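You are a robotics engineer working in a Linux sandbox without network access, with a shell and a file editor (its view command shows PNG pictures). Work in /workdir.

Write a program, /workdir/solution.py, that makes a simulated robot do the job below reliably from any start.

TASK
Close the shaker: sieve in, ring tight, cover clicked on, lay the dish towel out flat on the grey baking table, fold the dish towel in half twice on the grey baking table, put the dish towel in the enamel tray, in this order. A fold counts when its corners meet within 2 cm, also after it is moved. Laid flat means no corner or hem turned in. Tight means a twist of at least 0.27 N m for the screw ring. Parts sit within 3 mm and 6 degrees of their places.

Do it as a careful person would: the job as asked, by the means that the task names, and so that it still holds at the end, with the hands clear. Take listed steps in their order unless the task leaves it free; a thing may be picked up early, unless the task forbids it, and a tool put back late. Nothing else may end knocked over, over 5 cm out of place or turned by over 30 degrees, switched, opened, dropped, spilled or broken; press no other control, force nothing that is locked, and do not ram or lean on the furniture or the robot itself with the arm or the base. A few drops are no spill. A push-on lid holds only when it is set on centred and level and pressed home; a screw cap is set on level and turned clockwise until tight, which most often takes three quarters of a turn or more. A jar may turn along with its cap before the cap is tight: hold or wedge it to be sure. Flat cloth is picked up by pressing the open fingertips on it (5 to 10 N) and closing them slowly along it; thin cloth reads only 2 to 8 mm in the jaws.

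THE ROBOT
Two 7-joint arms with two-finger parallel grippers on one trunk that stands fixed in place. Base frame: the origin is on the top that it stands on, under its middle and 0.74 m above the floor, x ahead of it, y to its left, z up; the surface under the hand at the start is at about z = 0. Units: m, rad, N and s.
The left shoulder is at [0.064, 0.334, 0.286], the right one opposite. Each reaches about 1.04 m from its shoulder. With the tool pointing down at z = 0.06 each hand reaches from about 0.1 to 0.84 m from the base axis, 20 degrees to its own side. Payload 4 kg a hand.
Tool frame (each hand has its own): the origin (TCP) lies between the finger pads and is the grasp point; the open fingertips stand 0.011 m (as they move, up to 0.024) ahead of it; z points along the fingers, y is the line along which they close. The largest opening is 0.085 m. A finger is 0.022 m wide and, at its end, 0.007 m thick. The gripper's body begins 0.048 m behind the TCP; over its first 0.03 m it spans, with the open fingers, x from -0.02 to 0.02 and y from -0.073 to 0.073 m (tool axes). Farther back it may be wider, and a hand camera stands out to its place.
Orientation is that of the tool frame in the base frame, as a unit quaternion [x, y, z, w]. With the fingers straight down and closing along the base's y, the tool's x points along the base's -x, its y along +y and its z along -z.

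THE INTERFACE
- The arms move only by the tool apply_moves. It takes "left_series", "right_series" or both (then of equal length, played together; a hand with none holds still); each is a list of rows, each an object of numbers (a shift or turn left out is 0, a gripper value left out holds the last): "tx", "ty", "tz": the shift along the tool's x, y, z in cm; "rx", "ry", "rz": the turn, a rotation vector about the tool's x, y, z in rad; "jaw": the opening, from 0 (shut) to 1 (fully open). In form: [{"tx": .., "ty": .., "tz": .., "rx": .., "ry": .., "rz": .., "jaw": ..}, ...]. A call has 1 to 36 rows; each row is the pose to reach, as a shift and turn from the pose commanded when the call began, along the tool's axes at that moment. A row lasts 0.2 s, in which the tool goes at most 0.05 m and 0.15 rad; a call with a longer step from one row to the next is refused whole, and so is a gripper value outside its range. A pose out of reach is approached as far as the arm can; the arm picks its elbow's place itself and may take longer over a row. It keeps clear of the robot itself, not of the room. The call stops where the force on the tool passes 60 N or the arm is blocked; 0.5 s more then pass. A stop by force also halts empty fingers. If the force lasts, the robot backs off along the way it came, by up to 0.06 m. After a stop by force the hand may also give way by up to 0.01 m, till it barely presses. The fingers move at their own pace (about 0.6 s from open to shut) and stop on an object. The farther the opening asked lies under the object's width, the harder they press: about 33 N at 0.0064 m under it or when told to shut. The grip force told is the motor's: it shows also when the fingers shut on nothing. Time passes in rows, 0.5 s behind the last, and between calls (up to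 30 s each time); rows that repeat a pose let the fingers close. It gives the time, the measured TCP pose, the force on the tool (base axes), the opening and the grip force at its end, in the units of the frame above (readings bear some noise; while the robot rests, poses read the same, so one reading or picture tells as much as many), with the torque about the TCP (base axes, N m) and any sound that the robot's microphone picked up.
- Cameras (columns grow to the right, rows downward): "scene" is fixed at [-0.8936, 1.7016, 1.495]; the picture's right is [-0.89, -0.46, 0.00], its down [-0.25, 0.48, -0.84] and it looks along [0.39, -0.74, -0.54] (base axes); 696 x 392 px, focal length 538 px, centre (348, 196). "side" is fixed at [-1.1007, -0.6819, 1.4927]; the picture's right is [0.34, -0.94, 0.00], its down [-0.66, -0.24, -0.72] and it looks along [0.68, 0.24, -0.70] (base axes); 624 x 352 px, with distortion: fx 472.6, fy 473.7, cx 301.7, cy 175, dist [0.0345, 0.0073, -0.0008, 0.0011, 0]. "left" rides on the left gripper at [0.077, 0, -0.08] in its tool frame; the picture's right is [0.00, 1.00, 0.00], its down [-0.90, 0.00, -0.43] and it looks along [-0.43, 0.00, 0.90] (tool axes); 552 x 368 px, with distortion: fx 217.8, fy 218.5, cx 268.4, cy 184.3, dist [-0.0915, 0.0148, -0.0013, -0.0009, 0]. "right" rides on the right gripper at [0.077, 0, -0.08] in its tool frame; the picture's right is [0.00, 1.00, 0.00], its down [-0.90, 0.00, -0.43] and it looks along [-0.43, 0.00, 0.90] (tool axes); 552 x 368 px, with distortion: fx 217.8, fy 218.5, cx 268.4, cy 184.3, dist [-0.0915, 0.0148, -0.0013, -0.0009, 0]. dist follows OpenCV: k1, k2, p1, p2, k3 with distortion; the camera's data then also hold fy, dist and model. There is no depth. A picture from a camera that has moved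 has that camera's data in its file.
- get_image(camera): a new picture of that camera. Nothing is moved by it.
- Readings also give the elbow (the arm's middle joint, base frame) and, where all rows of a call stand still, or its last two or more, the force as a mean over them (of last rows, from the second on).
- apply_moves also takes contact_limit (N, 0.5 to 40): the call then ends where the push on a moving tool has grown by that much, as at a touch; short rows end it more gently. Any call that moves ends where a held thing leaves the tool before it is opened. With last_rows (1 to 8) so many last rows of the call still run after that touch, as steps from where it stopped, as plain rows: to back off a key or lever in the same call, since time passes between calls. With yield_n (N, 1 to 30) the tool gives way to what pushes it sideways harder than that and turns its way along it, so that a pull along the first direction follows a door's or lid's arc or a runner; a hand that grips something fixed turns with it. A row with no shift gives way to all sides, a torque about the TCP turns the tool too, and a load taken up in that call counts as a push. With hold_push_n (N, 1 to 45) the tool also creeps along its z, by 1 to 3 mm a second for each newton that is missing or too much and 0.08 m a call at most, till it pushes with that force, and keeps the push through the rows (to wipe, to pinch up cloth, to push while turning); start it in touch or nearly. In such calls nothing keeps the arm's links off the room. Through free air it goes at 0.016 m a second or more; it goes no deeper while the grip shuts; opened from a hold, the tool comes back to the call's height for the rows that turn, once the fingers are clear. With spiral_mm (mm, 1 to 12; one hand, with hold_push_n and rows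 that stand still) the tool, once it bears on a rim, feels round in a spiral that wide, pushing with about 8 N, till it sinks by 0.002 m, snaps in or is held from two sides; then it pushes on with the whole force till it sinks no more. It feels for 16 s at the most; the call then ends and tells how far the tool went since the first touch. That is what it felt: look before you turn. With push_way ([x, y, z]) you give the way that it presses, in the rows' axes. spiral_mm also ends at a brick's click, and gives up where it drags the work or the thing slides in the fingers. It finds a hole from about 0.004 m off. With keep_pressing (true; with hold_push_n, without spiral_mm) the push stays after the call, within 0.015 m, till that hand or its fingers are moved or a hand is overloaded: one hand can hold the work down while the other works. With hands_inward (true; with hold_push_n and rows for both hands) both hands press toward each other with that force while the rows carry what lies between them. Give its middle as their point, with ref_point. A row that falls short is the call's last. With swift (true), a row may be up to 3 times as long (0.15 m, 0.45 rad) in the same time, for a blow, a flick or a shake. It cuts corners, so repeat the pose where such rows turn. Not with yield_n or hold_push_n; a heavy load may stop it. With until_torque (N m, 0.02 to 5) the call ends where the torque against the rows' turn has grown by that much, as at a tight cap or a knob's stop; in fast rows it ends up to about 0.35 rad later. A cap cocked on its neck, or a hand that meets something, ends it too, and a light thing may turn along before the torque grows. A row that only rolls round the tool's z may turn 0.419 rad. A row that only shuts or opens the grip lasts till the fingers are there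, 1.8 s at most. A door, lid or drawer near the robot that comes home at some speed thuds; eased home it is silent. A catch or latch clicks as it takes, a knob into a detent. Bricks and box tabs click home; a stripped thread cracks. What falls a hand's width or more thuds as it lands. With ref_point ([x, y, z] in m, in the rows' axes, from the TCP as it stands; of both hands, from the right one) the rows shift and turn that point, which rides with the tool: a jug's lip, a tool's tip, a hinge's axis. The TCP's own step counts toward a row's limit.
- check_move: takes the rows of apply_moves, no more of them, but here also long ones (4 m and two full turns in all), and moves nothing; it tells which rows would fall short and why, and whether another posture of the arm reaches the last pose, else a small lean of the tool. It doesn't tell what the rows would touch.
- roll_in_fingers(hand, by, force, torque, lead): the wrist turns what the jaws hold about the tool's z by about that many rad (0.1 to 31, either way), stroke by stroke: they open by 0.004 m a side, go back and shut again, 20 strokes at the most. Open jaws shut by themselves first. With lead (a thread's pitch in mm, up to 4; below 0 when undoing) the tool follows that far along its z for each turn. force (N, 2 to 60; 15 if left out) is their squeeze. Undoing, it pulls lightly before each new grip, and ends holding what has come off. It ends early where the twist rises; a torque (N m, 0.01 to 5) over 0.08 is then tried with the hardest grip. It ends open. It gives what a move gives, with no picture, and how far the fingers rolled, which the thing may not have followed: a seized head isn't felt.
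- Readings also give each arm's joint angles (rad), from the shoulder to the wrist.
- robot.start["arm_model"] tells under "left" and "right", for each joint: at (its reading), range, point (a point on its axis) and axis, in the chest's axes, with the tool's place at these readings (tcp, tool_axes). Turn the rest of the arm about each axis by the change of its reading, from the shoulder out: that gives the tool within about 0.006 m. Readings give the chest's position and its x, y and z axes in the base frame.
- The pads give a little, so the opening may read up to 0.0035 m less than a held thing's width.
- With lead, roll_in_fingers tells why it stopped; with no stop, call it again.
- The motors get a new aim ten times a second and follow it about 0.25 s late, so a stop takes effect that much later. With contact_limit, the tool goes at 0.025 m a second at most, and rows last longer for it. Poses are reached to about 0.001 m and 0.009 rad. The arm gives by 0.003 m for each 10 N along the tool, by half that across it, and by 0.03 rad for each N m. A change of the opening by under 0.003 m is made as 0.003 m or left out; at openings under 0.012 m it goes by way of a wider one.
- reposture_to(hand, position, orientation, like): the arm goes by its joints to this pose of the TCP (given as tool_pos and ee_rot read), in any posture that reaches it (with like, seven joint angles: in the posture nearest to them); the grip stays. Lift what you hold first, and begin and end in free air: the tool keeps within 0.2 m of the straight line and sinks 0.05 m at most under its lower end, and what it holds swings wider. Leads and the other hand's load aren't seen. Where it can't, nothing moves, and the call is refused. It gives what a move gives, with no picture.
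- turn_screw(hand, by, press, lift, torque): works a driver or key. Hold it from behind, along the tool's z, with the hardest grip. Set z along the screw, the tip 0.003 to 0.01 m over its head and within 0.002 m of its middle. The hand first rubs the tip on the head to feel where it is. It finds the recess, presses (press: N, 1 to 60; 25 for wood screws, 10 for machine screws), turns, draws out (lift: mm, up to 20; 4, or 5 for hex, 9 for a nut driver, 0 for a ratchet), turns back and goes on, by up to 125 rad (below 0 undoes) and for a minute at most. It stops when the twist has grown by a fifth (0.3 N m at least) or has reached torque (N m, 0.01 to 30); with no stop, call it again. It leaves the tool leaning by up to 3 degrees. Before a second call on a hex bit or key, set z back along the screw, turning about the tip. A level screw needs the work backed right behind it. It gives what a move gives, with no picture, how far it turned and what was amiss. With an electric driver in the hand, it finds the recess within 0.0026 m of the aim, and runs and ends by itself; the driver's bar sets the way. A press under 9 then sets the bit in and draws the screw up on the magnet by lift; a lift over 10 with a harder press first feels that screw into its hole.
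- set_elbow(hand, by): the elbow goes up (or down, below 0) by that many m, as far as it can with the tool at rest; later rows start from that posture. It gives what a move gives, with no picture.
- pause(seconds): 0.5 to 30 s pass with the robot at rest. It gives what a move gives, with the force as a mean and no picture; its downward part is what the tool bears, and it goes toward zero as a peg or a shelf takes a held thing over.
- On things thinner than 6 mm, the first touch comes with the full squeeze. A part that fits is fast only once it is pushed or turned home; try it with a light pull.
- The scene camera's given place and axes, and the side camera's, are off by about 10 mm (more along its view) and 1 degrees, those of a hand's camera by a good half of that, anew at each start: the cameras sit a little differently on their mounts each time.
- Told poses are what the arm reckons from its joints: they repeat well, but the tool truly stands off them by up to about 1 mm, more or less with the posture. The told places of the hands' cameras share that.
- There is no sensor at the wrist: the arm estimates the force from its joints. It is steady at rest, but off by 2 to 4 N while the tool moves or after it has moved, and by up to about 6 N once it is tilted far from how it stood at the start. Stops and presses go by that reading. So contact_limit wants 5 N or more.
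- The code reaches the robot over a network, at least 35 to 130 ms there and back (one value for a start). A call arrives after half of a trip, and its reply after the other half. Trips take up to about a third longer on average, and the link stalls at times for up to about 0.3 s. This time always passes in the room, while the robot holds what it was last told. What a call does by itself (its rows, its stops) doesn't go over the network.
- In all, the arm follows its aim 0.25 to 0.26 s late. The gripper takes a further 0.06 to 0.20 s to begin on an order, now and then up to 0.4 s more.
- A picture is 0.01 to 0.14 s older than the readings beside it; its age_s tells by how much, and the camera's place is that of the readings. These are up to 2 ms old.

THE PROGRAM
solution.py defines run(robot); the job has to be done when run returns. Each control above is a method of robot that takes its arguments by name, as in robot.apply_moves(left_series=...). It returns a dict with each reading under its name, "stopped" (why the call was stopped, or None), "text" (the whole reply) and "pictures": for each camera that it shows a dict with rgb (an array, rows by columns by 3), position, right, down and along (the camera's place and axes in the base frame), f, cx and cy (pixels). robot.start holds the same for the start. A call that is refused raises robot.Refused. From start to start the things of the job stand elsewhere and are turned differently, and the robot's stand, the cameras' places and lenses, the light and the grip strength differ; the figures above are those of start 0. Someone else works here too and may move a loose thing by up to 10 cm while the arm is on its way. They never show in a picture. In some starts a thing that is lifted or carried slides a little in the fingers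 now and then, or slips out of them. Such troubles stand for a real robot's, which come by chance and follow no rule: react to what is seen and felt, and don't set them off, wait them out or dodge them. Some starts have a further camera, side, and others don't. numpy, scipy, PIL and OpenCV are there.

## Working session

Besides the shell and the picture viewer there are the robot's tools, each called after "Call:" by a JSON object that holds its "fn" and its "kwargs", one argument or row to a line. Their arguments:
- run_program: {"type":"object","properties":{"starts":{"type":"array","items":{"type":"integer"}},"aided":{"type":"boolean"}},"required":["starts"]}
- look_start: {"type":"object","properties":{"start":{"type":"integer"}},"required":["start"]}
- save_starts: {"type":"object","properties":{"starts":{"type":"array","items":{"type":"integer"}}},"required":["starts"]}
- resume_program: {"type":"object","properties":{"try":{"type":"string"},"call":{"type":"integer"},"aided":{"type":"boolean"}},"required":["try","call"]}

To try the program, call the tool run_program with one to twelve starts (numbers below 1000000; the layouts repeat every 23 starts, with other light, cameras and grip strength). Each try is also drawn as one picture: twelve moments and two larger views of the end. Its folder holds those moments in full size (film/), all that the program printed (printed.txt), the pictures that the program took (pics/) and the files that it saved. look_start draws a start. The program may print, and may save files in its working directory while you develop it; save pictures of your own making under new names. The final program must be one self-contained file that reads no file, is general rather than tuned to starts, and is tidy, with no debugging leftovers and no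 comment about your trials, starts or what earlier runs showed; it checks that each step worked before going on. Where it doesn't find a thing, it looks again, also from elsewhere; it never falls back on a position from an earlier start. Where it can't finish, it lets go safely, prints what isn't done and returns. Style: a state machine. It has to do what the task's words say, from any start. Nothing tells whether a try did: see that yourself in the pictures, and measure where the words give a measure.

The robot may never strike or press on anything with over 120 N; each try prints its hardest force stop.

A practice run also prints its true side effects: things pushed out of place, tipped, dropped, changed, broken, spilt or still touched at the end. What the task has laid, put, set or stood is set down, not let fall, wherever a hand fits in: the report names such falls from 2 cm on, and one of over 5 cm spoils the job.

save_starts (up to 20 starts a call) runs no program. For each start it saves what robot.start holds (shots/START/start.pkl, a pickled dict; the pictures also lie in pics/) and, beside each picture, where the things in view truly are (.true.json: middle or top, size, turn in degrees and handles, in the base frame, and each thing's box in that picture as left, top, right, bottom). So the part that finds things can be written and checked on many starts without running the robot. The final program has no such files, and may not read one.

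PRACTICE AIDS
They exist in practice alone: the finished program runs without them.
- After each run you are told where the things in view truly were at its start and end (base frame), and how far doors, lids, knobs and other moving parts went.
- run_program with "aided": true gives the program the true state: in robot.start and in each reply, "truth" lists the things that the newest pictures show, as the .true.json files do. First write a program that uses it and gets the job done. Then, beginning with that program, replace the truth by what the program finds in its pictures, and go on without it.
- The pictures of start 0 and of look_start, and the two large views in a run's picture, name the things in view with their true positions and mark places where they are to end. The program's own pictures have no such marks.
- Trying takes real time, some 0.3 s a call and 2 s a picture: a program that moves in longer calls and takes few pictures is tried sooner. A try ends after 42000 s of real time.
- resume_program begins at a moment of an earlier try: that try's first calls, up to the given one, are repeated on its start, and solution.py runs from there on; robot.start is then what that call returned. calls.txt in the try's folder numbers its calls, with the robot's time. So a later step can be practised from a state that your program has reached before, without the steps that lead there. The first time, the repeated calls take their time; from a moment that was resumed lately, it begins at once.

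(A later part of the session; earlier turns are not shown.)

```bash
cd /workdir; ls -la solution.py; head -c 600 solution.py; cat dev/t.py | head -60
```

```text
-rw-r--r-- 1 agent agent 119067 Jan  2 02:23 solution.py
"""Close a shaker, then lay out, fold and put away a dish towel, with two arms and their hand cameras."""
import collections
import contextlib
import itertools
import math
import os, pickle, time  # DEV

import cv2
import numpy as np
from scipy.interpolate import CubicHermiteSpline
from scipy.ndimage import gaussian_filter1d, minimum_filter1d
from scipy.optimize import least_squares
from scipy.spatial.transform import Rotation as Rot

PI = math.pi
X, Y, Z = np.eye(3)
HANDS = ('left', 'right')
SIDE = {'left': 1, 'right': -1}
OTHER = {'left': 'right', 'right': 'left'}
SHOULDER = {h: np.array([0.def run(robot):
    job=setup(robot); job.until=560; job.folding.lax=1
    def again():
        job.inspect_tray(); say('STATE done'); return 'take out'
    job.states['inspect tray']=job.states['inspect tray']._replace(action=again)
    job.run('turn to towel')
```

Call:
{"fn": "run_program", "kwargs": {
  "starts": [200,201,202,203,204,205,206,207,208,209,210,211],
  "aided": true
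}}

```text
start 200: the program ran to its end; ended at 619 s after 425 calls; force stops 0; side effects: none; picture: runs/141_start200/film.png
truly, at the start (base frame, m): sieve top middle [0.13, 0.218, 0.022], turned 110.0 degrees; screw ring middle [0.012, 0.205, 0.019], turned -106.0 degrees; dust cover middle [0.262, 0.214, 0.016], turned 15.0 degrees; dish towel middle [0.158, -0.199, 0.024], its own corners [[0.228, -0.318, 0.001], [0.122, -0.197, 0.001], [0.014, -0.17, 0.001], [0.248, -0.248, 0.044]], 18% lying open; grey baking table top [0.33, -0.23, 0.0], turned 90.0 degrees; towel tray top [0.158, -0.66, 0.004], turned -68.0 degrees; shaker can middle [0.195, 0.125, 0.055], turned -90.0 degrees
truly, at the end (base frame, m): sieve top middle [0.13, 0.218, 0.022], turned 110.0 degrees; screw ring middle [0.012, 0.205, 0.019], turned -106.0 degrees; dust cover middle [0.262, 0.214, 0.016], turned 15.0 degrees; dish towel middle [0.551, 0.06, 0.006], its own corners [[0.621, -0.206, 0.01], [0.6, 0.146, 0.001], [0.555, 0.324, 0.001], [0.358, -0.097, 0.001]], 58% lying open; grey baking table top [0.33, -0.23, 0.0], turned 90.0 degrees; towel tray top [0.158, -0.66, 0.004], turned -68.0 degrees; shaker can middle [0.195, 0.125, 0.055], turned -90.0 degrees
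truly, parts that move: pink mailer front wall turns from 90 (shut) to 0 (open) degrees: 0 at the start, 0 to 0 on the way, 0 at the end; pink mailer back wall turns from 90 (shut) to 0 (open) degrees: -0 at the start, -0 to -0 on the way, -0 at the end; pink mailer left front ear turns from 90 (shut) to 0 (open) degrees: -0 at the start, -0 to -0 on the way, -0 at the end; pink mailer lid turns from 90 (shut) to 0 (open) degrees: -0 at the start, -0 to -0 on the way, -0 at the end; pink mailer left inner wall turns from 90 (shut) to 0 (open) degrees: 0 at the start, 0 to 0 on the way, 0 at the end; pink mailer left back ear turns from 90 (shut) to 0 (open) degrees: 0 at the start, 0 to 0 on the way, 0 at the end; pink mailer left lid wing turns from 90 (shut) to 0 (open) degrees: 0 at the start, 0 to 0 on the way, 0 at the end; pink mailer left outer wall turns from 90 (shut) to 0 (open) degrees: 0 at the start, 0 to 0 on the way, 0 at the end
first fold, at 362 s: the left fingers did not get the right layers (0.0 mm)
inspect half, at 368 s: the corners do not meet
first fold, at 416 s: a pose was out of reach
inspect half, at 430 s: the corners do not meet

start 201: the program ran to its end; ended at 605 s after 377 calls; force stops 0; side effects: none; picture: runs/141_start201/film.png
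truly, at the start (base frame, m): sieve top middle [0.241, 0.22, 0.022], turned 167.0 degrees; screw ring middle [0.113, 0.213, 0.02], turned -166.0 degrees; dust cover middle [0.096, 0.129, 0.019], turned 103.0 degrees; dish towel middle [0.151, -0.221, 0.029], its own corners [[0.255, -0.288, 0.001], [0.116, -0.236, 0.001], [0.011, -0.237, 0.001], [0.252, -0.252, 0.048]], 16% lying open; grey baking table top [0.33, -0.23, 0.0], turned 90.0 degrees; towel tray top [0.176, -0.661, 0.004], turned -65.0 degrees; enamel tray middle [0.176, -0.661, 0.014], turned -65.0 degrees
truly, at the end (base frame, m): sieve top middle [0.241, 0.22, 0.022], turned 167.0 degrees; screw ring middle [0.113, 0.213, 0.02], turned -166.0 degrees; dust cover middle [0.096, 0.129, 0.019], turned 103.0 degrees; dish towel middle [0.549, 0.013, 0.004], its own corners [[0.564, 0.27, 0.003], [0.371, -0.106, 0.001], [0.644, -0.26, 0.032], [0.393, 0.102, 0.003]], 57% lying open; grey baking table top [0.33, -0.23, 0.0], turned 90.0 degrees; towel tray top [0.176, -0.661, 0.004], turned -65.0 degrees; shaker can middle [0.195, 0.125, 0.055], turned -90.0 degrees
truly, parts that move: pink mailer front wall turns from 90 (shut) to 0 (open) degrees: 0 at the start, 0 to 0 on the way, 0 at the end; pink mailer back wall turns from 90 (shut) to 0 (open) degrees: -0 at the start, -0 to -0 on the way, -0 at the end; pink mailer left front ear turns from 90 (shut) to 0 (open) degrees: -0 at the start, -0 to -0 on the way, -0 at the end; pink mailer left outer wall turns from 90 (shut) to 0 (open) degrees: 0 at the start, 0 to 0 on the way, 0 at the end; pink mailer left back ear turns from 90 (shut) to 0 (open) degrees: 0 at the start, 0 to 0 on the way, 0 at the end; pink mailer lid turns from 90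 (shut) to 0 (open) degrees: -0 at the start, -0 to -0 on the way, -0 at the end; pink mailer left lid wing turns from 90 (shut) to 0 (open) degrees: 0 at the start, 0 to 0 on the way, 0 at the end; pink mailer left inner wall turns from 90 (shut) to 0 (open) degrees: 0 at the start, 0 to 0 on the way, 0 at the end
spread, at 216 s: the right fingers did not get the right layers (0.0 mm)
inspect half, at 487 s: the corners lie 39 mm apart

start 202: the program ran to its end; ended at 565 s after 353 calls; force stops 0; side effects: none; picture: runs/141_start202/film.png
truly, at the start (base frame, m): sieve top middle [0.242, 0.208, 0.022], turned -134.0 degrees; screw ring middle [0.008, 0.197, 0.018], turned 20.0 degrees; dust cover middle [0.1, 0.191, 0.019], turned 166.0 degrees; dish towel middle [0.236, -0.25, 0.028], its own corners [[0.321, -0.333, 0.001], [0.207, -0.238, 0.001], [0.109, -0.24, 0.001], [0.331, -0.29, 0.032]], 14% lying open; grey baking table top [0.33, -0.23, 0.0], turned 90.0 degrees; towel tray top [0.133, -0.56, 0.004], turned -91.0 degrees; enamel tray middle [0.133, -0.56, 0.014], turned -91.0 degrees
truly, at the end (base frame, m): sieve top middle [0.242, 0.208, 0.022], turned -134.0 degrees; screw ring middle [0.008, 0.197, 0.018], turned 20.0 degrees; dust cover middle [0.1, 0.191, 0.019], turned 166.0 degrees; dish towel middle [0.465, 0.008, 0.001], its own corners [[0.285, -0.234, 0.001], [0.304, 0.25, 0.009], [0.642, 0.244, 0.007], [0.625, -0.238, 0.006]], 99% lying open; grey baking table top [0.33, -0.23, 0.0], turned 90.0 degrees; towel tray top [0.133, -0.56, 0.004], turned -91.0 degrees; shaker can middle [0.195, 0.125, 0.055], turned -90.0 degrees; small drying board middle [0.135, 0.16, 0.006], turned -90.0 degrees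; enamel tray middle [0.133, -0.56, 0.014], turned -91.0 degrees; pink mailer front wall middle [0.212, -0.21, -0.356], turned to 0.0 degrees (shut 90.0, open 0.0)
truly, parts that move: pink mailer right front ear turns from 90 (shut) to 0 (open) degrees: -0 at the start, -0 to -0 on the way, -0 at the end; pink mailer front wall turns from 90 (shut) to 0 (open) degrees: 0 at the start, 0 to 0 on the way, 0 at the end; pink mailer left front ear turns from 90 (shut) to 0 (open) degrees: -0 at the start, -0 to -0 on the way, -0 at the end

start 203: the program ran to its end; ended at 670 s after 475 calls; force stops 0; side effects: none; picture: runs/141_start203/film.png
truly, at the start (base frame, m): sieve top middle [0.217, 0.224, 0.022], turned -157.0 degrees; screw ring middle [0.032, 0.219, 0.02], turned 65.0 degrees; dust cover middle [0.122, 0.115, 0.019], turned -5.0 degrees; dish towel middle [0.122, -0.193, 0.03], its own corners [[0.192, -0.29, 0.001], [0.091, -0.173, 0.001], [-0.004, -0.155, 0.001], [0.176, -0.261, 0.035]], 14% lying open; grey baking table top [0.33, -0.23, 0.0], turned 90.0 degrees; towel tray top [0.115, -0.653, 0.004], turned -89.0 degrees; shaker can middle [0.195, 0.125, 0.055], turned -90.0 degrees
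truly, at the end (base frame, m): sieve top middle [0.217, 0.224, 0.022], turned -157.0 degrees; screw ring middle [0.032, 0.219, 0.02], turned 65.0 degrees; dust cover middle [0.122, 0.115, 0.019], turned -5.0 degrees; dish towel middle [0.121, -0.665, 0.008], its own corners [[0.237, -0.582, 0.012], [0.233, -0.59, 0.013], [0.243, -0.586, 0.006], [0.241, -0.586, 0.012]], 25% lying open; grey baking table top [0.33, -0.23, 0.0], turned 90.0 degrees; towel tray top [0.115, -0.653, 0.004], turned -89.0 degrees; enamel tray middle [0.115, -0.653, 0.014], turned -89.0 degrees; shaker can middle [0.195, 0.125, 0.055], turned -90.0 degrees
first fold, at 402 s: the left fingers did not get the right layers (0.0 mm)
inspect half, at 408 s: the corners do not meet

start 204: the program ran to its end; ended at 582 s after 389 calls; force stops 0; side effects: none; picture: runs/141_start204/film.png
truly, at the start (base frame, m): sieve top middle [0.19, 0.212, 0.022], turned -90.0 degrees; screw ring middle [0.034, 0.197, 0.02], turned 20.0 degrees; dust cover middle [0.263, 0.199, 0.016], turned 64.0 degrees; dish towel middle [0.23, -0.211, 0.029], its own corners [[0.331, -0.274, 0.001], [0.193, -0.222, 0.001], [0.074, -0.234, 0.001], [0.334, -0.224, 0.05]], 16% lying open; grey baking table top [0.33, -0.23, 0.0], turned 90.0 degrees
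truly, at the end (base frame, m): sieve top middle [0.19, 0.212, 0.022], turned -90.0 degrees; screw ring middle [0.034, 0.197, 0.02], turned 20.0 degrees; dust cover middle [0.263, 0.199, 0.016], turned 64.0 degrees; dish towel middle [0.55, 0.097, 0.006], its own corners [[0.444, -0.061, 0.001], [0.571, 0.343, 0.001], [0.326, 0.16, 0.001], [0.728, -0.099, 0.003]], 54% lying open; grey baking table top [0.33, -0.23, 0.0], turned 90.0 degrees; shaker can middle [0.195, 0.125, 0.055], turned -90.0 degrees
truly, parts that move: pink mailer back wall turns from 90 (shut) to 0 (open) degrees: -0 at the start, -0 to -0 on the way, -0 at the end; pink mailer right back ear turns from 90 (shut) to 0 (open) degrees: 0 at the start, 0 to 0 on the way, 0 at the end; pink mailer right outer wall turns from 90 (shut) to 0 (open) degrees: -0 at the start, -0 to -0 on the way, -0 at the end; pink mailer front wall turns from 90 (shut) to 0 (open) degrees: 0 at the start, 0 to 0 on the way, 0 at the end; pink mailer lid turns from 90 (shut) to 0 (open) degrees: -0 at the start, -0 to -0 on the way, -0 at the end; pink mailer left outer wall turns from 90 (shut) to 0 (open) degrees: 0 at the start, 0 to 0 on the way, 0 at the end; pink mailer right front ear turns from 90 (shut) to 0 (open) degrees: -0 at the start, -0 to -0 on the way, -0 at the end; pink mailer right lid wing turns from 90 (shut) to 0 (open) degrees: 0 at the start, 0 to 0 on the way, 0 at the end
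first fold, at 413 s: the left fingers did not get the right layers (0.0 mm)
inspect half, at 419 s: the corners do not meet
first fold, at 487 s: a pose was out of reach
inspect half, at 500 s: the corners do not meet

start 205: the program ran to its end; ended at 561 s after 399 calls; force stops 0; side effects: none; picture: runs/141_start205/film.png
truly, at the start (base frame, m): sieve top middle [0.265, 0.21, 0.018], turned 12.0 degrees; screw ring middle [0.094, 0.227, 0.02], turned -133.0 degrees; dust cover middle [0.1, 0.054, 0.016], turned -85.0 degrees; dish towel middle [0.18, -0.188, 0.027], its own corners [[0.28, -0.267, 0.001], [0.147, -0.192, 0.001], [0.008, -0.181, 0.008], [0.27, -0.231, 0.032]], 16% lying open; grey baking table top [0.33, -0.23, 0.0], turned 90.0 degrees; towel tray top [0.182, -0.64, 0.004], turned -63.0 degrees; enamel tray middle [0.182, -0.64, 0.014], turned -63.0 degrees
truly, at the end (base frame, m): sieve top middle [0.269, 0.211, 0.017], turned 12.0 degrees; screw ring middle [0.094, 0.227, 0.02], turned -133.0 degrees; dust cover middle [0.1, 0.054, 0.016], turned -85.0 degrees; dish towel middle [0.516, -0.027, 0.004], its own corners [[0.593, 0.277, 0.001], [0.373, -0.149, 0.009], [0.579, -0.32, 0.014], [0.357, 0.084, 0.024]], 57% lying open; grey baking table top [0.33, -0.23, 0.0], turned 90.0 degrees; towel tray top [0.182, -0.64, 0.004], turned -63.0 degrees; shaker can middle [0.195, 0.125, 0.055], turned -90.0 degrees; small drying board middle [0.135, 0.16, 0.006], turned -90.0 degrees
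truly, parts that move: pink mailer front wall turns from 90 (shut) to 0 (open) degrees: 0 at the start, 0 to 0 on the way, 0 at the end; pink mailer back wall turns from 90 (shut) to 0 (open) degrees: -0 at the start, -0 to -0 on the way, -0 at the end; pink mailer left front ear turns from 90 (shut) to 0 (open) degrees: -0 at the start, -0 to -0 on the way, -0 at the end; pink mailer left outer wall turns from 90 (shut) to 0 (open) degrees: 0 at the start, 0 to 0 on the way, 0 at the end; pink mailer left back ear turns from 90 (shut) to 0 (open) degrees: 0 at the start, 0 to 0 on the way, 0 at the end; pink mailer lid turns from 90 (shut) to 0 (open) degrees: -0 at the start, -0 to -0 on the way, -0 at the end; pink mailer left inner wall turns from 90 (shut) to 0 (open) degrees: 0 at the start, 0 to 0 on the way, 0 at the end; pink mailer left lid wing turns from 90 (shut) to 0 (open) degrees: 0 at the start, 0 to 0 on the way, 0 at the end
first fold, at 229 s: the left fingers did not get the right layers (0.0 mm)
inspect half, at 235 s: the corners do not meet
first fold, at 278 s: the left fingers did not get the right layers (0.3 mm)
inspect half, at 284 s: the corners do not meet
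inspect half, at 479 s: the corners lie 33 mm apart

start 206: the program ran to its end; ended at 576 s after 428 calls; force stops 0; side effects: none; picture: runs/141_start206/film.png
truly, at the start (base frame, m): sieve top middle [0.19, 0.212, 0.022], turned -90.0 degrees; screw ring middle [0.006, 0.206, 0.017], turned -66.0 degrees; dust cover middle [0.117, 0.101, 0.019], turned 173.0 degrees; dish towel middle [0.222, -0.136, 0.025], its own corners [[0.293, -0.248, 0.001], [0.181, -0.148, 0.001], [0.095, -0.137, 0.011], [0.311, -0.154, 0.047]], 19% lying open; grey baking table top [0.33, -0.23, 0.0], turned 90.0 degrees; towel tray top [0.166, -0.661, 0.004], turned -89.0 degrees; enamel tray middle [0.166, -0.661, 0.014], turned -89.0 degrees; shaker can middle [0.195, 0.125, 0.055], turned -90.0 degrees
truly, at the end (base frame, m): sieve top middle [0.19, 0.212, 0.022], turned -90.0 degrees; screw ring middle [0.006, 0.206, 0.017], turned -66.0 degrees; dust cover middle [0.117, 0.101, 0.019], turned 173.0 degrees; dish towel middle [0.51, 0.006, 0.005], its own corners [[0.586, -0.293, 0.007], [0.376, 0.117, 0.001], [0.577, 0.302, 0.004], [0.323, -0.088, 0.001]], 58% lying open; grey baking table top [0.33, -0.23, 0.0], turned 90.0 degrees; towel tray top [0.166, -0.661, 0.004], turned -89.0 degrees; shaker can middle [0.195, 0.125, 0.055], turned -90.0 degrees
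truly, parts that move: pink mailer lid turns from 90 (shut) to 0 (open) degrees: -0 at the start, -0 to -0 on the way, -0 at the end; pink mailer tuck flap turns from 90 (shut) to 0 (open) degrees: -0 at the start, -0 to -0 on the way, -0 at the end
first fold, at 417 s: the left fingers did not get the right layers (0.0 mm)
inspect half, at 424 s: the corners do not meet
first fold, at 467 s: the left fingers did not get the right layers (0.0 mm)
inspect half, at 473 s: the corners do not meet
first fold, at 517 s: a pose was out of reach
inspect half, at 528 s: the corners do not meet

start 207: the program ran to its end; ended at 560 s after 340 calls; force stops 0; side effects: none; picture: runs/141_start207/film.png
truly, at the start (base frame, m): sieve top middle [0.218, 0.227, 0.022], turned -108.0 degrees; screw ring middle [0.04, 0.197, 0.02], turned 28.0 degrees; dust cover middle [0.08, 0.115, 0.019], turned -90.0 degrees; dish towel middle [0.241, -0.214, 0.027], its own corners [[0.339, -0.291, 0.001], [0.202, -0.223, 0.001], [0.114, -0.237, 0.003], [0.339, -0.244, 0.043]], 16% lying open; grey baking table top [0.33, -0.23, 0.0], turned 90.0 degrees; towel tray top [0.156, -0.574, 0.004], turned -103.0 degrees; enamel tray middle [0.156, -0.574, 0.014], turned -103.0 degrees
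truly, at the end (base frame, m): sieve top middle [0.218, 0.227, 0.022], turned -108.0 degrees; screw ring middle [0.04, 0.197, 0.02], turned 28.0 degrees; dust cover middle [0.08, 0.115, 0.019], turned -90.0 degrees; dish towel middle [0.372, 0.097, 0.005], its own corners [[0.274, 0.222, 0.01], [0.462, 0.065, 0.03], [0.307, 0.223, 0.001], [0.308, 0.228, 0.005]], 28% lying open; grey baking table top [0.33, -0.23, 0.0], turned 90.0 degrees; towel tray top [0.156, -0.574, 0.004], turned -103.0 degrees; shaker can middle [0.195, 0.125, 0.055], turned -90.0 degrees
truly, parts that move: pink mailer right outer wall turns from 90 (shut) to 0 (open) degrees: -0 at the start, -0 to -0 on the way, -0 at the end; pink mailer right back ear turns from 90 (shut) to 0 (open) degrees: 0 at the start, 0 to 0 on the way, 0 at the end; pink mailer back wall turns from 90 (shut) to 0 (open) degrees: -0 at the start, -0 to -0 on the way, -0 at the end; pink mailer right front ear turns from 90 (shut) to 0 (open) degrees: -0 at the start, -0 to -0 on the way, -0 at the end; pink mailer front wall turns from 90 (shut) to 0 (open) degrees: 0 at the start, 0 to 0 on the way, 0 at the end; pink mailer right inner wall turns from 90 (shut) to 0 (open) degrees: 0 at the start, 0 to 0 on the way, 0 at the end; pink mailer right lid wing turns from 90 (shut) to 0 (open) degrees: 0 at the start, 0 to 0 on the way, 0 at the end; pink mailer lid turns from 90 (shut) to 0 (open) degrees: -0 at the start, -0 to -0 on the way, -0 at the end
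spread, at 125 s: the right hand does not hold the towel
inspect quarter, at 559 s: the corners do not meet

start 208: the program ran to its end; ended at 570 s after 365 calls; force stops 0; side effects: none; picture: runs/141_start208/film.png
truly, at the start (base frame, m): sieve top middle [0.254, 0.226, 0.022], turned 124.0 degrees; screw ring middle [0.042, 0.196, 0.02], turned 75.0 degrees; dust cover middle [0.105, 0.069, 0.019], turned 72.0 degrees; dish towel middle [0.198, -0.257, 0.027], its own corners [[0.27, -0.358, 0.001], [0.169, -0.237, 0.001], [0.075, -0.198, 0.001], [0.274, -0.304, 0.048]], 15% lying open; grey baking table top [0.33, -0.23, 0.0], turned 90.0 degrees; towel tray top [0.174, -0.555, 0.004], turned -91.0 degrees; enamel tray middle [0.174, -0.555, 0.014], turned -91.0 degrees; shaker can middle [0.195, 0.125, 0.055], turned -90.0 degrees
truly, at the end (base frame, m): sieve top middle [0.254, 0.226, 0.022], turned 124.0 degrees; screw ring middle [0.042, 0.196, 0.02], turned 75.0 degrees; dust cover middle [0.105, 0.069, 0.019], turned 72.0 degrees; dish towel middle [0.481, 0.003, 0.001], its own corners [[0.651, -0.239, 0.004], [0.638, 0.237, 0.013], [0.312, 0.248, 0.001], [0.325, -0.225, 0.004]], 98% lying open; grey baking table top [0.33, -0.23, 0.0], turned 90.0 degrees; towel tray top [0.174, -0.555, 0.004], turned -91.0 degrees; shaker can middle [0.195, 0.125, 0.055], turned -90.0 degrees; pink mailer tuck flap middle [0.617, -0.21, -0.356], turned to -0.0 degrees (shut 90.0, open 0.0)
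truly, parts that move: pink mailer right outer wall turns from 90 (shut) to 0 (open) degrees: -0 at the start, -0 to -0 on the way, -0 at the end; pink mailer right front ear turns from 90 (shut) to 0 (open) degrees: -0 at the start, -0 to -0 on the way, -0 at the end; pink mailer right inner wall turns from 90 (shut) to 0 (open) degrees: 0 at the start, 0 to 0 on the way, 0 at the end; pink mailer front wall turns from 90 (shut) to 0 (open) degrees: 0 at the start, 0 to 0 on the way, 0 at the end; pink mailer back wall turns from 90 (shut) to 0 (open) degrees: -0 at the start, -0 to -0 on the way, -0 at the end; pink mailer lid turns from 90 (shut) to 0 (open) degrees: -0 at the start, -0 to -0 on the way, -0 at the end; pink mailer left inner wall turns from 90 (shut) to 0 (open) degrees: 0 at the start, 0 to 0 on the way, 0 at the end; pink mailer left outer wall turns from 90 (shut) to 0 (open) degrees: 0 at the start, 0 to 0 on the way, 0 at the end
spread, at 261 s: the left hand would come too near something
spread, at 279 s: the left hand would come too near something
spread, at 297 s: the left hand would come too near something

start 209: the program ran to its end; ended at 586 s after 405 calls; force stops 0; side effects: none; picture: runs/141_start209/film.png
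truly, at the start (base frame, m): sieve top middle [0.165, 0.235, 0.022], turned -178.0 degrees; screw ring middle [0.239, 0.202, 0.02], turned -97.0 degrees; dust cover middle [0.033, 0.177, 0.019], turned 113.0 degrees; dish towel middle [0.242, -0.225, 0.029], its own corners [[0.319, -0.31, 0.001], [0.211, -0.21, 0.001], [0.09, -0.17, 0.001], [0.323, -0.282, 0.038]], 16% lying open; grey baking table top [0.33, -0.23, 0.0], turned 90.0 degrees; towel tray top [0.171, -0.57, 0.004], turned -112.0 degrees; enamel tray middle [0.171, -0.57, 0.014], turned -112.0 degrees; shaker can middle [0.195, 0.125, 0.055], turned -90.0 degrees
truly, at the end (base frame, m): sieve top middle [0.165, 0.235, 0.022], turned -178.0 degrees; screw ring middle [0.239, 0.202, 0.02], turned -97.0 degrees; dust cover middle [0.033, 0.177, 0.019], turned 113.0 degrees; dish towel middle [0.504, -0.004, 0.004], its own corners [[0.591, -0.3, 0.015], [0.345, 0.1, 0.002], [0.598, 0.293, 0.01], [0.319, -0.105, 0.006]], 58% lying open; grey baking table top [0.33, -0.23, 0.0], turned 90.0 degrees; towel tray top [0.171, -0.57, 0.004], turned -112.0 degrees; shaker can middle [0.195, 0.125, 0.055], turned -90.0 degrees
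truly, parts that move: pink mailer back wall turns from 90 (shut) to 0 (open) degrees: -0 at the start, -0 to -0 on the way, -0 at the end; pink mailer right outer wall turns from 90 (shut) to 0 (open) degrees: -0 at the start, -0 to -0 on the way, -0 at the end; pink mailer right back ear turns from 90 (shut) to 0 (open) degrees: 0 at the start, 0 to 0 on the way, 0 at the end; pink mailer front wall turns from 90 (shut) to 0 (open) degrees: 0 at the start, 0 to 0 on the way, 0 at the end; pink mailer right lid wing turns from 90 (shut) to 0 (open) degrees: 0 at the start, 0 to 0 on the way, 0 at the end; pink mailer lid turns from 90 (shut) to 0 (open) degrees: -0 at the start, -0 to -0 on the way, -0 at the end; pink mailer left back ear turns from 90 (shut) to 0 (open) degrees: 0 at the start, 0 to 0 on the way, 0 at the end; pink mailer left lid wing turns from 90 (shut) to 0 (open) degrees: 0 at the start, 0 to 0 on the way, 0 at the end
first fold, at 255 s: the left fingers did not get the right layers (0.0 mm)
inspect half, at 261 s: the corners do not meet
first fold, at 324 s: the left fingers did not get the right layers (0.0 mm)
inspect half, at 330 s: the corners do not meet
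first fold, at 409 s: stopped in row 1 (left hand): the held thing left the tool; the commanded pose is now the measured one
inspect half, at 420 s: the corners do not meet
first fold, at 516 s: a pose was out of reach
inspect half, at 533 s: the corners do not meet

start 210: the program ran to its end; ended at 567 s after 358 calls; force stops 0; side effects: none; picture: runs/141_start210/film.png
truly, at the start (base frame, m): sieve top middle [0.226, 0.212, 0.022], turned 130.0 degrees; dust cover middle [0.112, 0.088, 0.019], turned 70.0 degrees; dish towel middle [0.156, -0.186, 0.025], its own corners [[0.227, -0.292, 0.001], [0.125, -0.169, 0.001], [0.03, -0.14, 0.003], [0.232, -0.243, 0.026]], 15% lying open; grey baking table top [0.33, -0.23, 0.0], turned 90.0 degrees
truly, at the end (base frame, m): sieve top middle [0.226, 0.212, 0.022], turned 130.0 degrees; screw ring middle [0.041, 0.22, 0.02], turned -144.0 degrees; dust cover middle [0.112, 0.088, 0.019], turned 70.0 degrees; dish towel middle [0.454, 0.007, 0.002], its own corners [[0.586, 0.096, 0.003], [0.632, -0.219, 0.001], [0.294, -0.229, 0.001], [0.3, 0.194, 0.013]], 85% lying open; grey baking table top [0.33, -0.23, 0.0], turned 90.0 degrees; towel tray top [0.129, -0.594, 0.004], turned -90.0 degrees; shaker can middle [0.195, 0.125, 0.055], turned -90.0 degrees; small drying board middle [0.135, 0.16, 0.006], turned -90.0 degrees; enamel tray middle [0.129, -0.594, 0.014], turned -90.0 degrees
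crease, at 210 s: the left fingers did not get the right layers (0.0 mm)
first fold, at 263 s: a pose was out of reach
second fold, at 295 s: the left hand would come too near something
second fold, at 314 s: the left hand would come too near something
spread, at 415 s: the left fingers did not get the right layers (10.1 mm)
spread, at 444 s: a pose was out of reach
spread, at 548 s: the left fingers did not get the right layers (5.3 mm)
spread, at 566 s: the left hand would come too near something

start 211: the program ran to its end; ended at 641 s after 425 calls; force stops 1, the hardest at 74 N; side effects: none; picture: runs/141_start211/film.png
truly, at the start (base frame, m): sieve top middle [0.263, 0.229, 0.018], turned -85.0 degrees; screw ring middle [0.047, 0.229, 0.02], turned -90.0 degrees; dust cover middle [0.08, 0.115, 0.019], turned -90.0 degrees; dish towel middle [0.193, -0.237, 0.025], its own corners [[0.267, -0.345, 0.001], [0.157, -0.23, 0.001], [0.082, -0.209, 0.013], [0.257, -0.311, 0.041]], 16% lying open; grey baking table top [0.33, -0.23, 0.0], turned 90.0 degrees; towel tray top [0.133, -0.55, 0.004], turned -100.0 degrees; shaker can middle [0.195, 0.125, 0.055], turned -90.0 degrees
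truly, at the end (base frame, m): sieve top middle [0.263, 0.209, 0.018], turned -73.0 degrees; screw ring middle [0.046, 0.228, 0.02], turned -90.0 degrees; dust cover middle [0.078, 0.114, 0.019], turned -90.0 degrees; dish towel middle [0.469, 0.013, 0.001], its own corners [[0.333, -0.246, 0.002], [0.283, 0.228, 0.012], [0.607, 0.273, 0.003], [0.663, -0.203, 0.009]], 97% lying open; grey baking table top [0.33, -0.23, 0.0], turned 90.0 degrees; towel tray top [0.133, -0.55, 0.004], turned -100.0 degrees; shaker can middle [0.193, 0.123, 0.055], turned -90.0 degrees; small drying board middle [0.133, 0.158, 0.006], turned -90.0 degrees; enamel tray middle [0.133, -0.55, 0.014], turned -100.0 degrees; pink mailer middle [0.315, -0.21, -0.356], turned -90.0 degrees; pink mailer right outer wall middle [0.315, -0.355, -0.356], turned to -0.0 degrees (shut 90.0, open 0.0); pink mailer front wall middle [0.212, -0.21, -0.356], turned to 0.0 degrees (shut 90.0, open 0.0)
truly, parts that move: pink mailer right outer wall turns from 90 (shut) to 0 (open) degrees: -0 at the start, -0 to -0 on the way, -0 at the end; pink mailer right front ear turns from 90 (shut) to 0 (open) degrees: -0 at the start, -0 to -0 on the way, -0 at the end; pink mailer right inner wall turns from 90 (shut) to 0 (open) degrees: 0 at the start, 0 to 0 on the way, 0 at the end; pink mailer front wall turns from 90 (shut) to 0 (open) degrees: 0 at the start, 0 to 0 on the way, 0 at the end; pink mailer left inner wall turns from 90 (shut) to 0 (open) degrees: 0 at the start, 0 to 0 on the way, 0 at the end; pink mailer left outer wall turns from 90 (shut) to 0 (open) degrees: 0 at the start, 0 to 0 on the way, 0 at the end; pink mailer left front ear turns from 90 (shut) to 0 (open) degrees: -0 at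 the start, -0 to -0 on the way, -0 at the end
first fold, at 319 s: a pose was out of reach
inspect half, at 334 s: the corners do not meet
spread, at 548 s: stopped in row 2 (left hand): the force on the tool passed its limit at 74 N (the readings are from after the stop); the commanded pose is now the measured one
```

```bash
cd /workdir; grep -n "def first_fold" -A75 src/f_towel.py
```

```text
526:    def first_fold(self, corners):
527-        """The right hem goes onto the left one. The right hand is pitched for reach, the left one to make room for it."""
528-        pitch = (max(corners[1, 0], corners[0, 0] - 0.04) - 0.53) / 0.3
529-        grips = down(PI, max(pitch - 0.3, -0.05)), down(PI, pitch)
530-        self.approach({'right': holding(at_height(corners[0] - X * self.INSET, 0.07), grips[1], 0.04)})
531-        laid = self.fold(corners[[3, 0]], corners[[2, 1]], 'right', grips, max(corners[1, 1] - 0.205, 0), 1, Y * 0.004)
532-        if start_no() % 2: return  # DEV
533-        self.curl_down(laid, 2)
534-
535-    def second_fold(self, corners):
536-        """The far hems go onto the near ones; the four corners end up at the near left."""
537-        near, far = (pair[np.argsort(-pair[:, 1])] for pair in corners[np.argsort(corners[:, 0])].reshape(2, 2, 3))
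538-        self.curl_down(self.fold(far, near, 'left', [self.AT_FAR_HEM] * 2, 0, 2, vec(0.004, 0.005, 0)), 4)
539-
540-    def check_corner(self, hand, corners, toward, most, near=False, right=False):
541-        """Look from close above whether the towel's own corners meet at that corner of the packet which lies toward here.
542-
543-        The top layer ends there in the flat towel's far hem and its left one, unless near or right say otherwise.
544-        """
545-        index = np.argmax(corners @ toward)
546-        corner, out, ways = corners[index], outward(corners)[index], inward_ways(corners, index)[::-1 if right else 1]
547-        axes = off_shoulder(hand, corner - out * 0.077) @ down(heading(out) + PI)
548-        before = to(self.arms.place(hand), self.arms.axes(hand))
549-        self.approach({hand: to(corner + Z * 0.144 - axes @ (0.077, 0, -0.08), axes, OPEN)})
550-        view = self.eyes.look(hand)
551-        self.approach({hand: before})
552-        tips, match = stack_corners(view, corner + Z * 0.004, ways, self.pale ^ (near, right), self.red_things)
553-        gap = norm(tips[:, None] - tips).max()
554-        say('STAGGER', hand, mm(gap), mm(tips), mm(corner), np.round(ways, 3).tolist(), 'match %.2f' % match, 'pale', *(self.pale ^ (near, right)) * 1)  # DEV
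555-        if getattr(self, 'lax', 0) and (gap < 0.026 and match > 0.5 or not right): return  # DEV
556-        if gap > most:
557-            raise Failed(f'the corners lie {1000 * gap:.0f} mm apart')
558-        if match < 0.7:
559-            raise Failed('a hem lies rolled or pleated')
560-
561-    def find_tray(self):
562-        views = []
563-        for station in self.OVER_TRAY:
564-            self.approach({**self.SURVEY, 'right': station})
565-            views.append(self.eyes.look('right'))
566-            try:
567-                return Tray(views)
568-            except Failed:
569-                pass
570-        raise Failed('the tray was not found')
571-
572-    @staticmethod
573-    def tow_path(tip, ahead, tray):
574-        """The way for the towing fingers, from a curve for the point 0.2 m behind them that the towel turns about."""
575-        trail = tray.axes @ turned(Z * np.interp(heading(tray.axes[:, 0]), (-0.2, 0), (0.75, 0.63)))[:, 0]
576-        ends = at_height(tip - ahead * 0.225, 0), tray.centre - tray.axes @ (0.089, 0.056, 0) + trail * 0.2
577-        curve, shares = CubicHermiteSpline((0, 1), ends, (ahead * 0.62, trail * -0.62)), np.linspace(0.08, 1, 14)
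578-        return curve(shares) + 0.2 * unit(curve(shares, 1)), unit(curve(shares, 1))
579-
580-    def put_away(self, corners, tray):
581-        """Grip all layers at the corner where the creases meet, and tow the towel over the table into the tray."""
582-        arms, index = self.arms, np.argmax(corners @ (1, -1, 0))
583-        tip, out = corners[index], outward(corners)[index]
584-        axes = pinch_axes('right', tip, out, -1.5)
585-        self.pinch({'right': (tip - out * 0.0255, axes, out)}, 0.065, 8, 0.008, step=0.0048)
586-        self.check_layers({'right': THINNEST}, 0.018)
587-        keys = [holding(at_height(tip - out * 0.01, 0.021), axes, 0)]
588-        ahead = unit(tip - corners[index - 2])
589-        points, ways = self.tow_path(tip, ahead, tray)
590-        for point, way in zip(points, ways):
591-            height = min(np.interp(tray.beyond(point), (0.03, 0.16), (0.09, 0.022)), 0.04 + 0.7 * norm(point - points[-1]))
592-            spin = turned(Z * (heading(way) - heading(ahead)))
593-            keys.append(holding(at_height(point, height), off_shoulder('right', point) @ spin @ axes))
594-        arms.move('right', *keys, to(keys[-1][0] - Z * 0.024), soft=3)
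595-        self.check_hold('right')
596-        snap(self.eyes, 'towed', ['right'])  # DEV
597-        self.release('right', width=0.03)
598-
599-    def see_in_tray(self, tray):
600-        """The towel's outline in the tray, and whether all of it lies inside the rim."""
601-        self.approach({'right': self.OVER_TRAY[0]})
```

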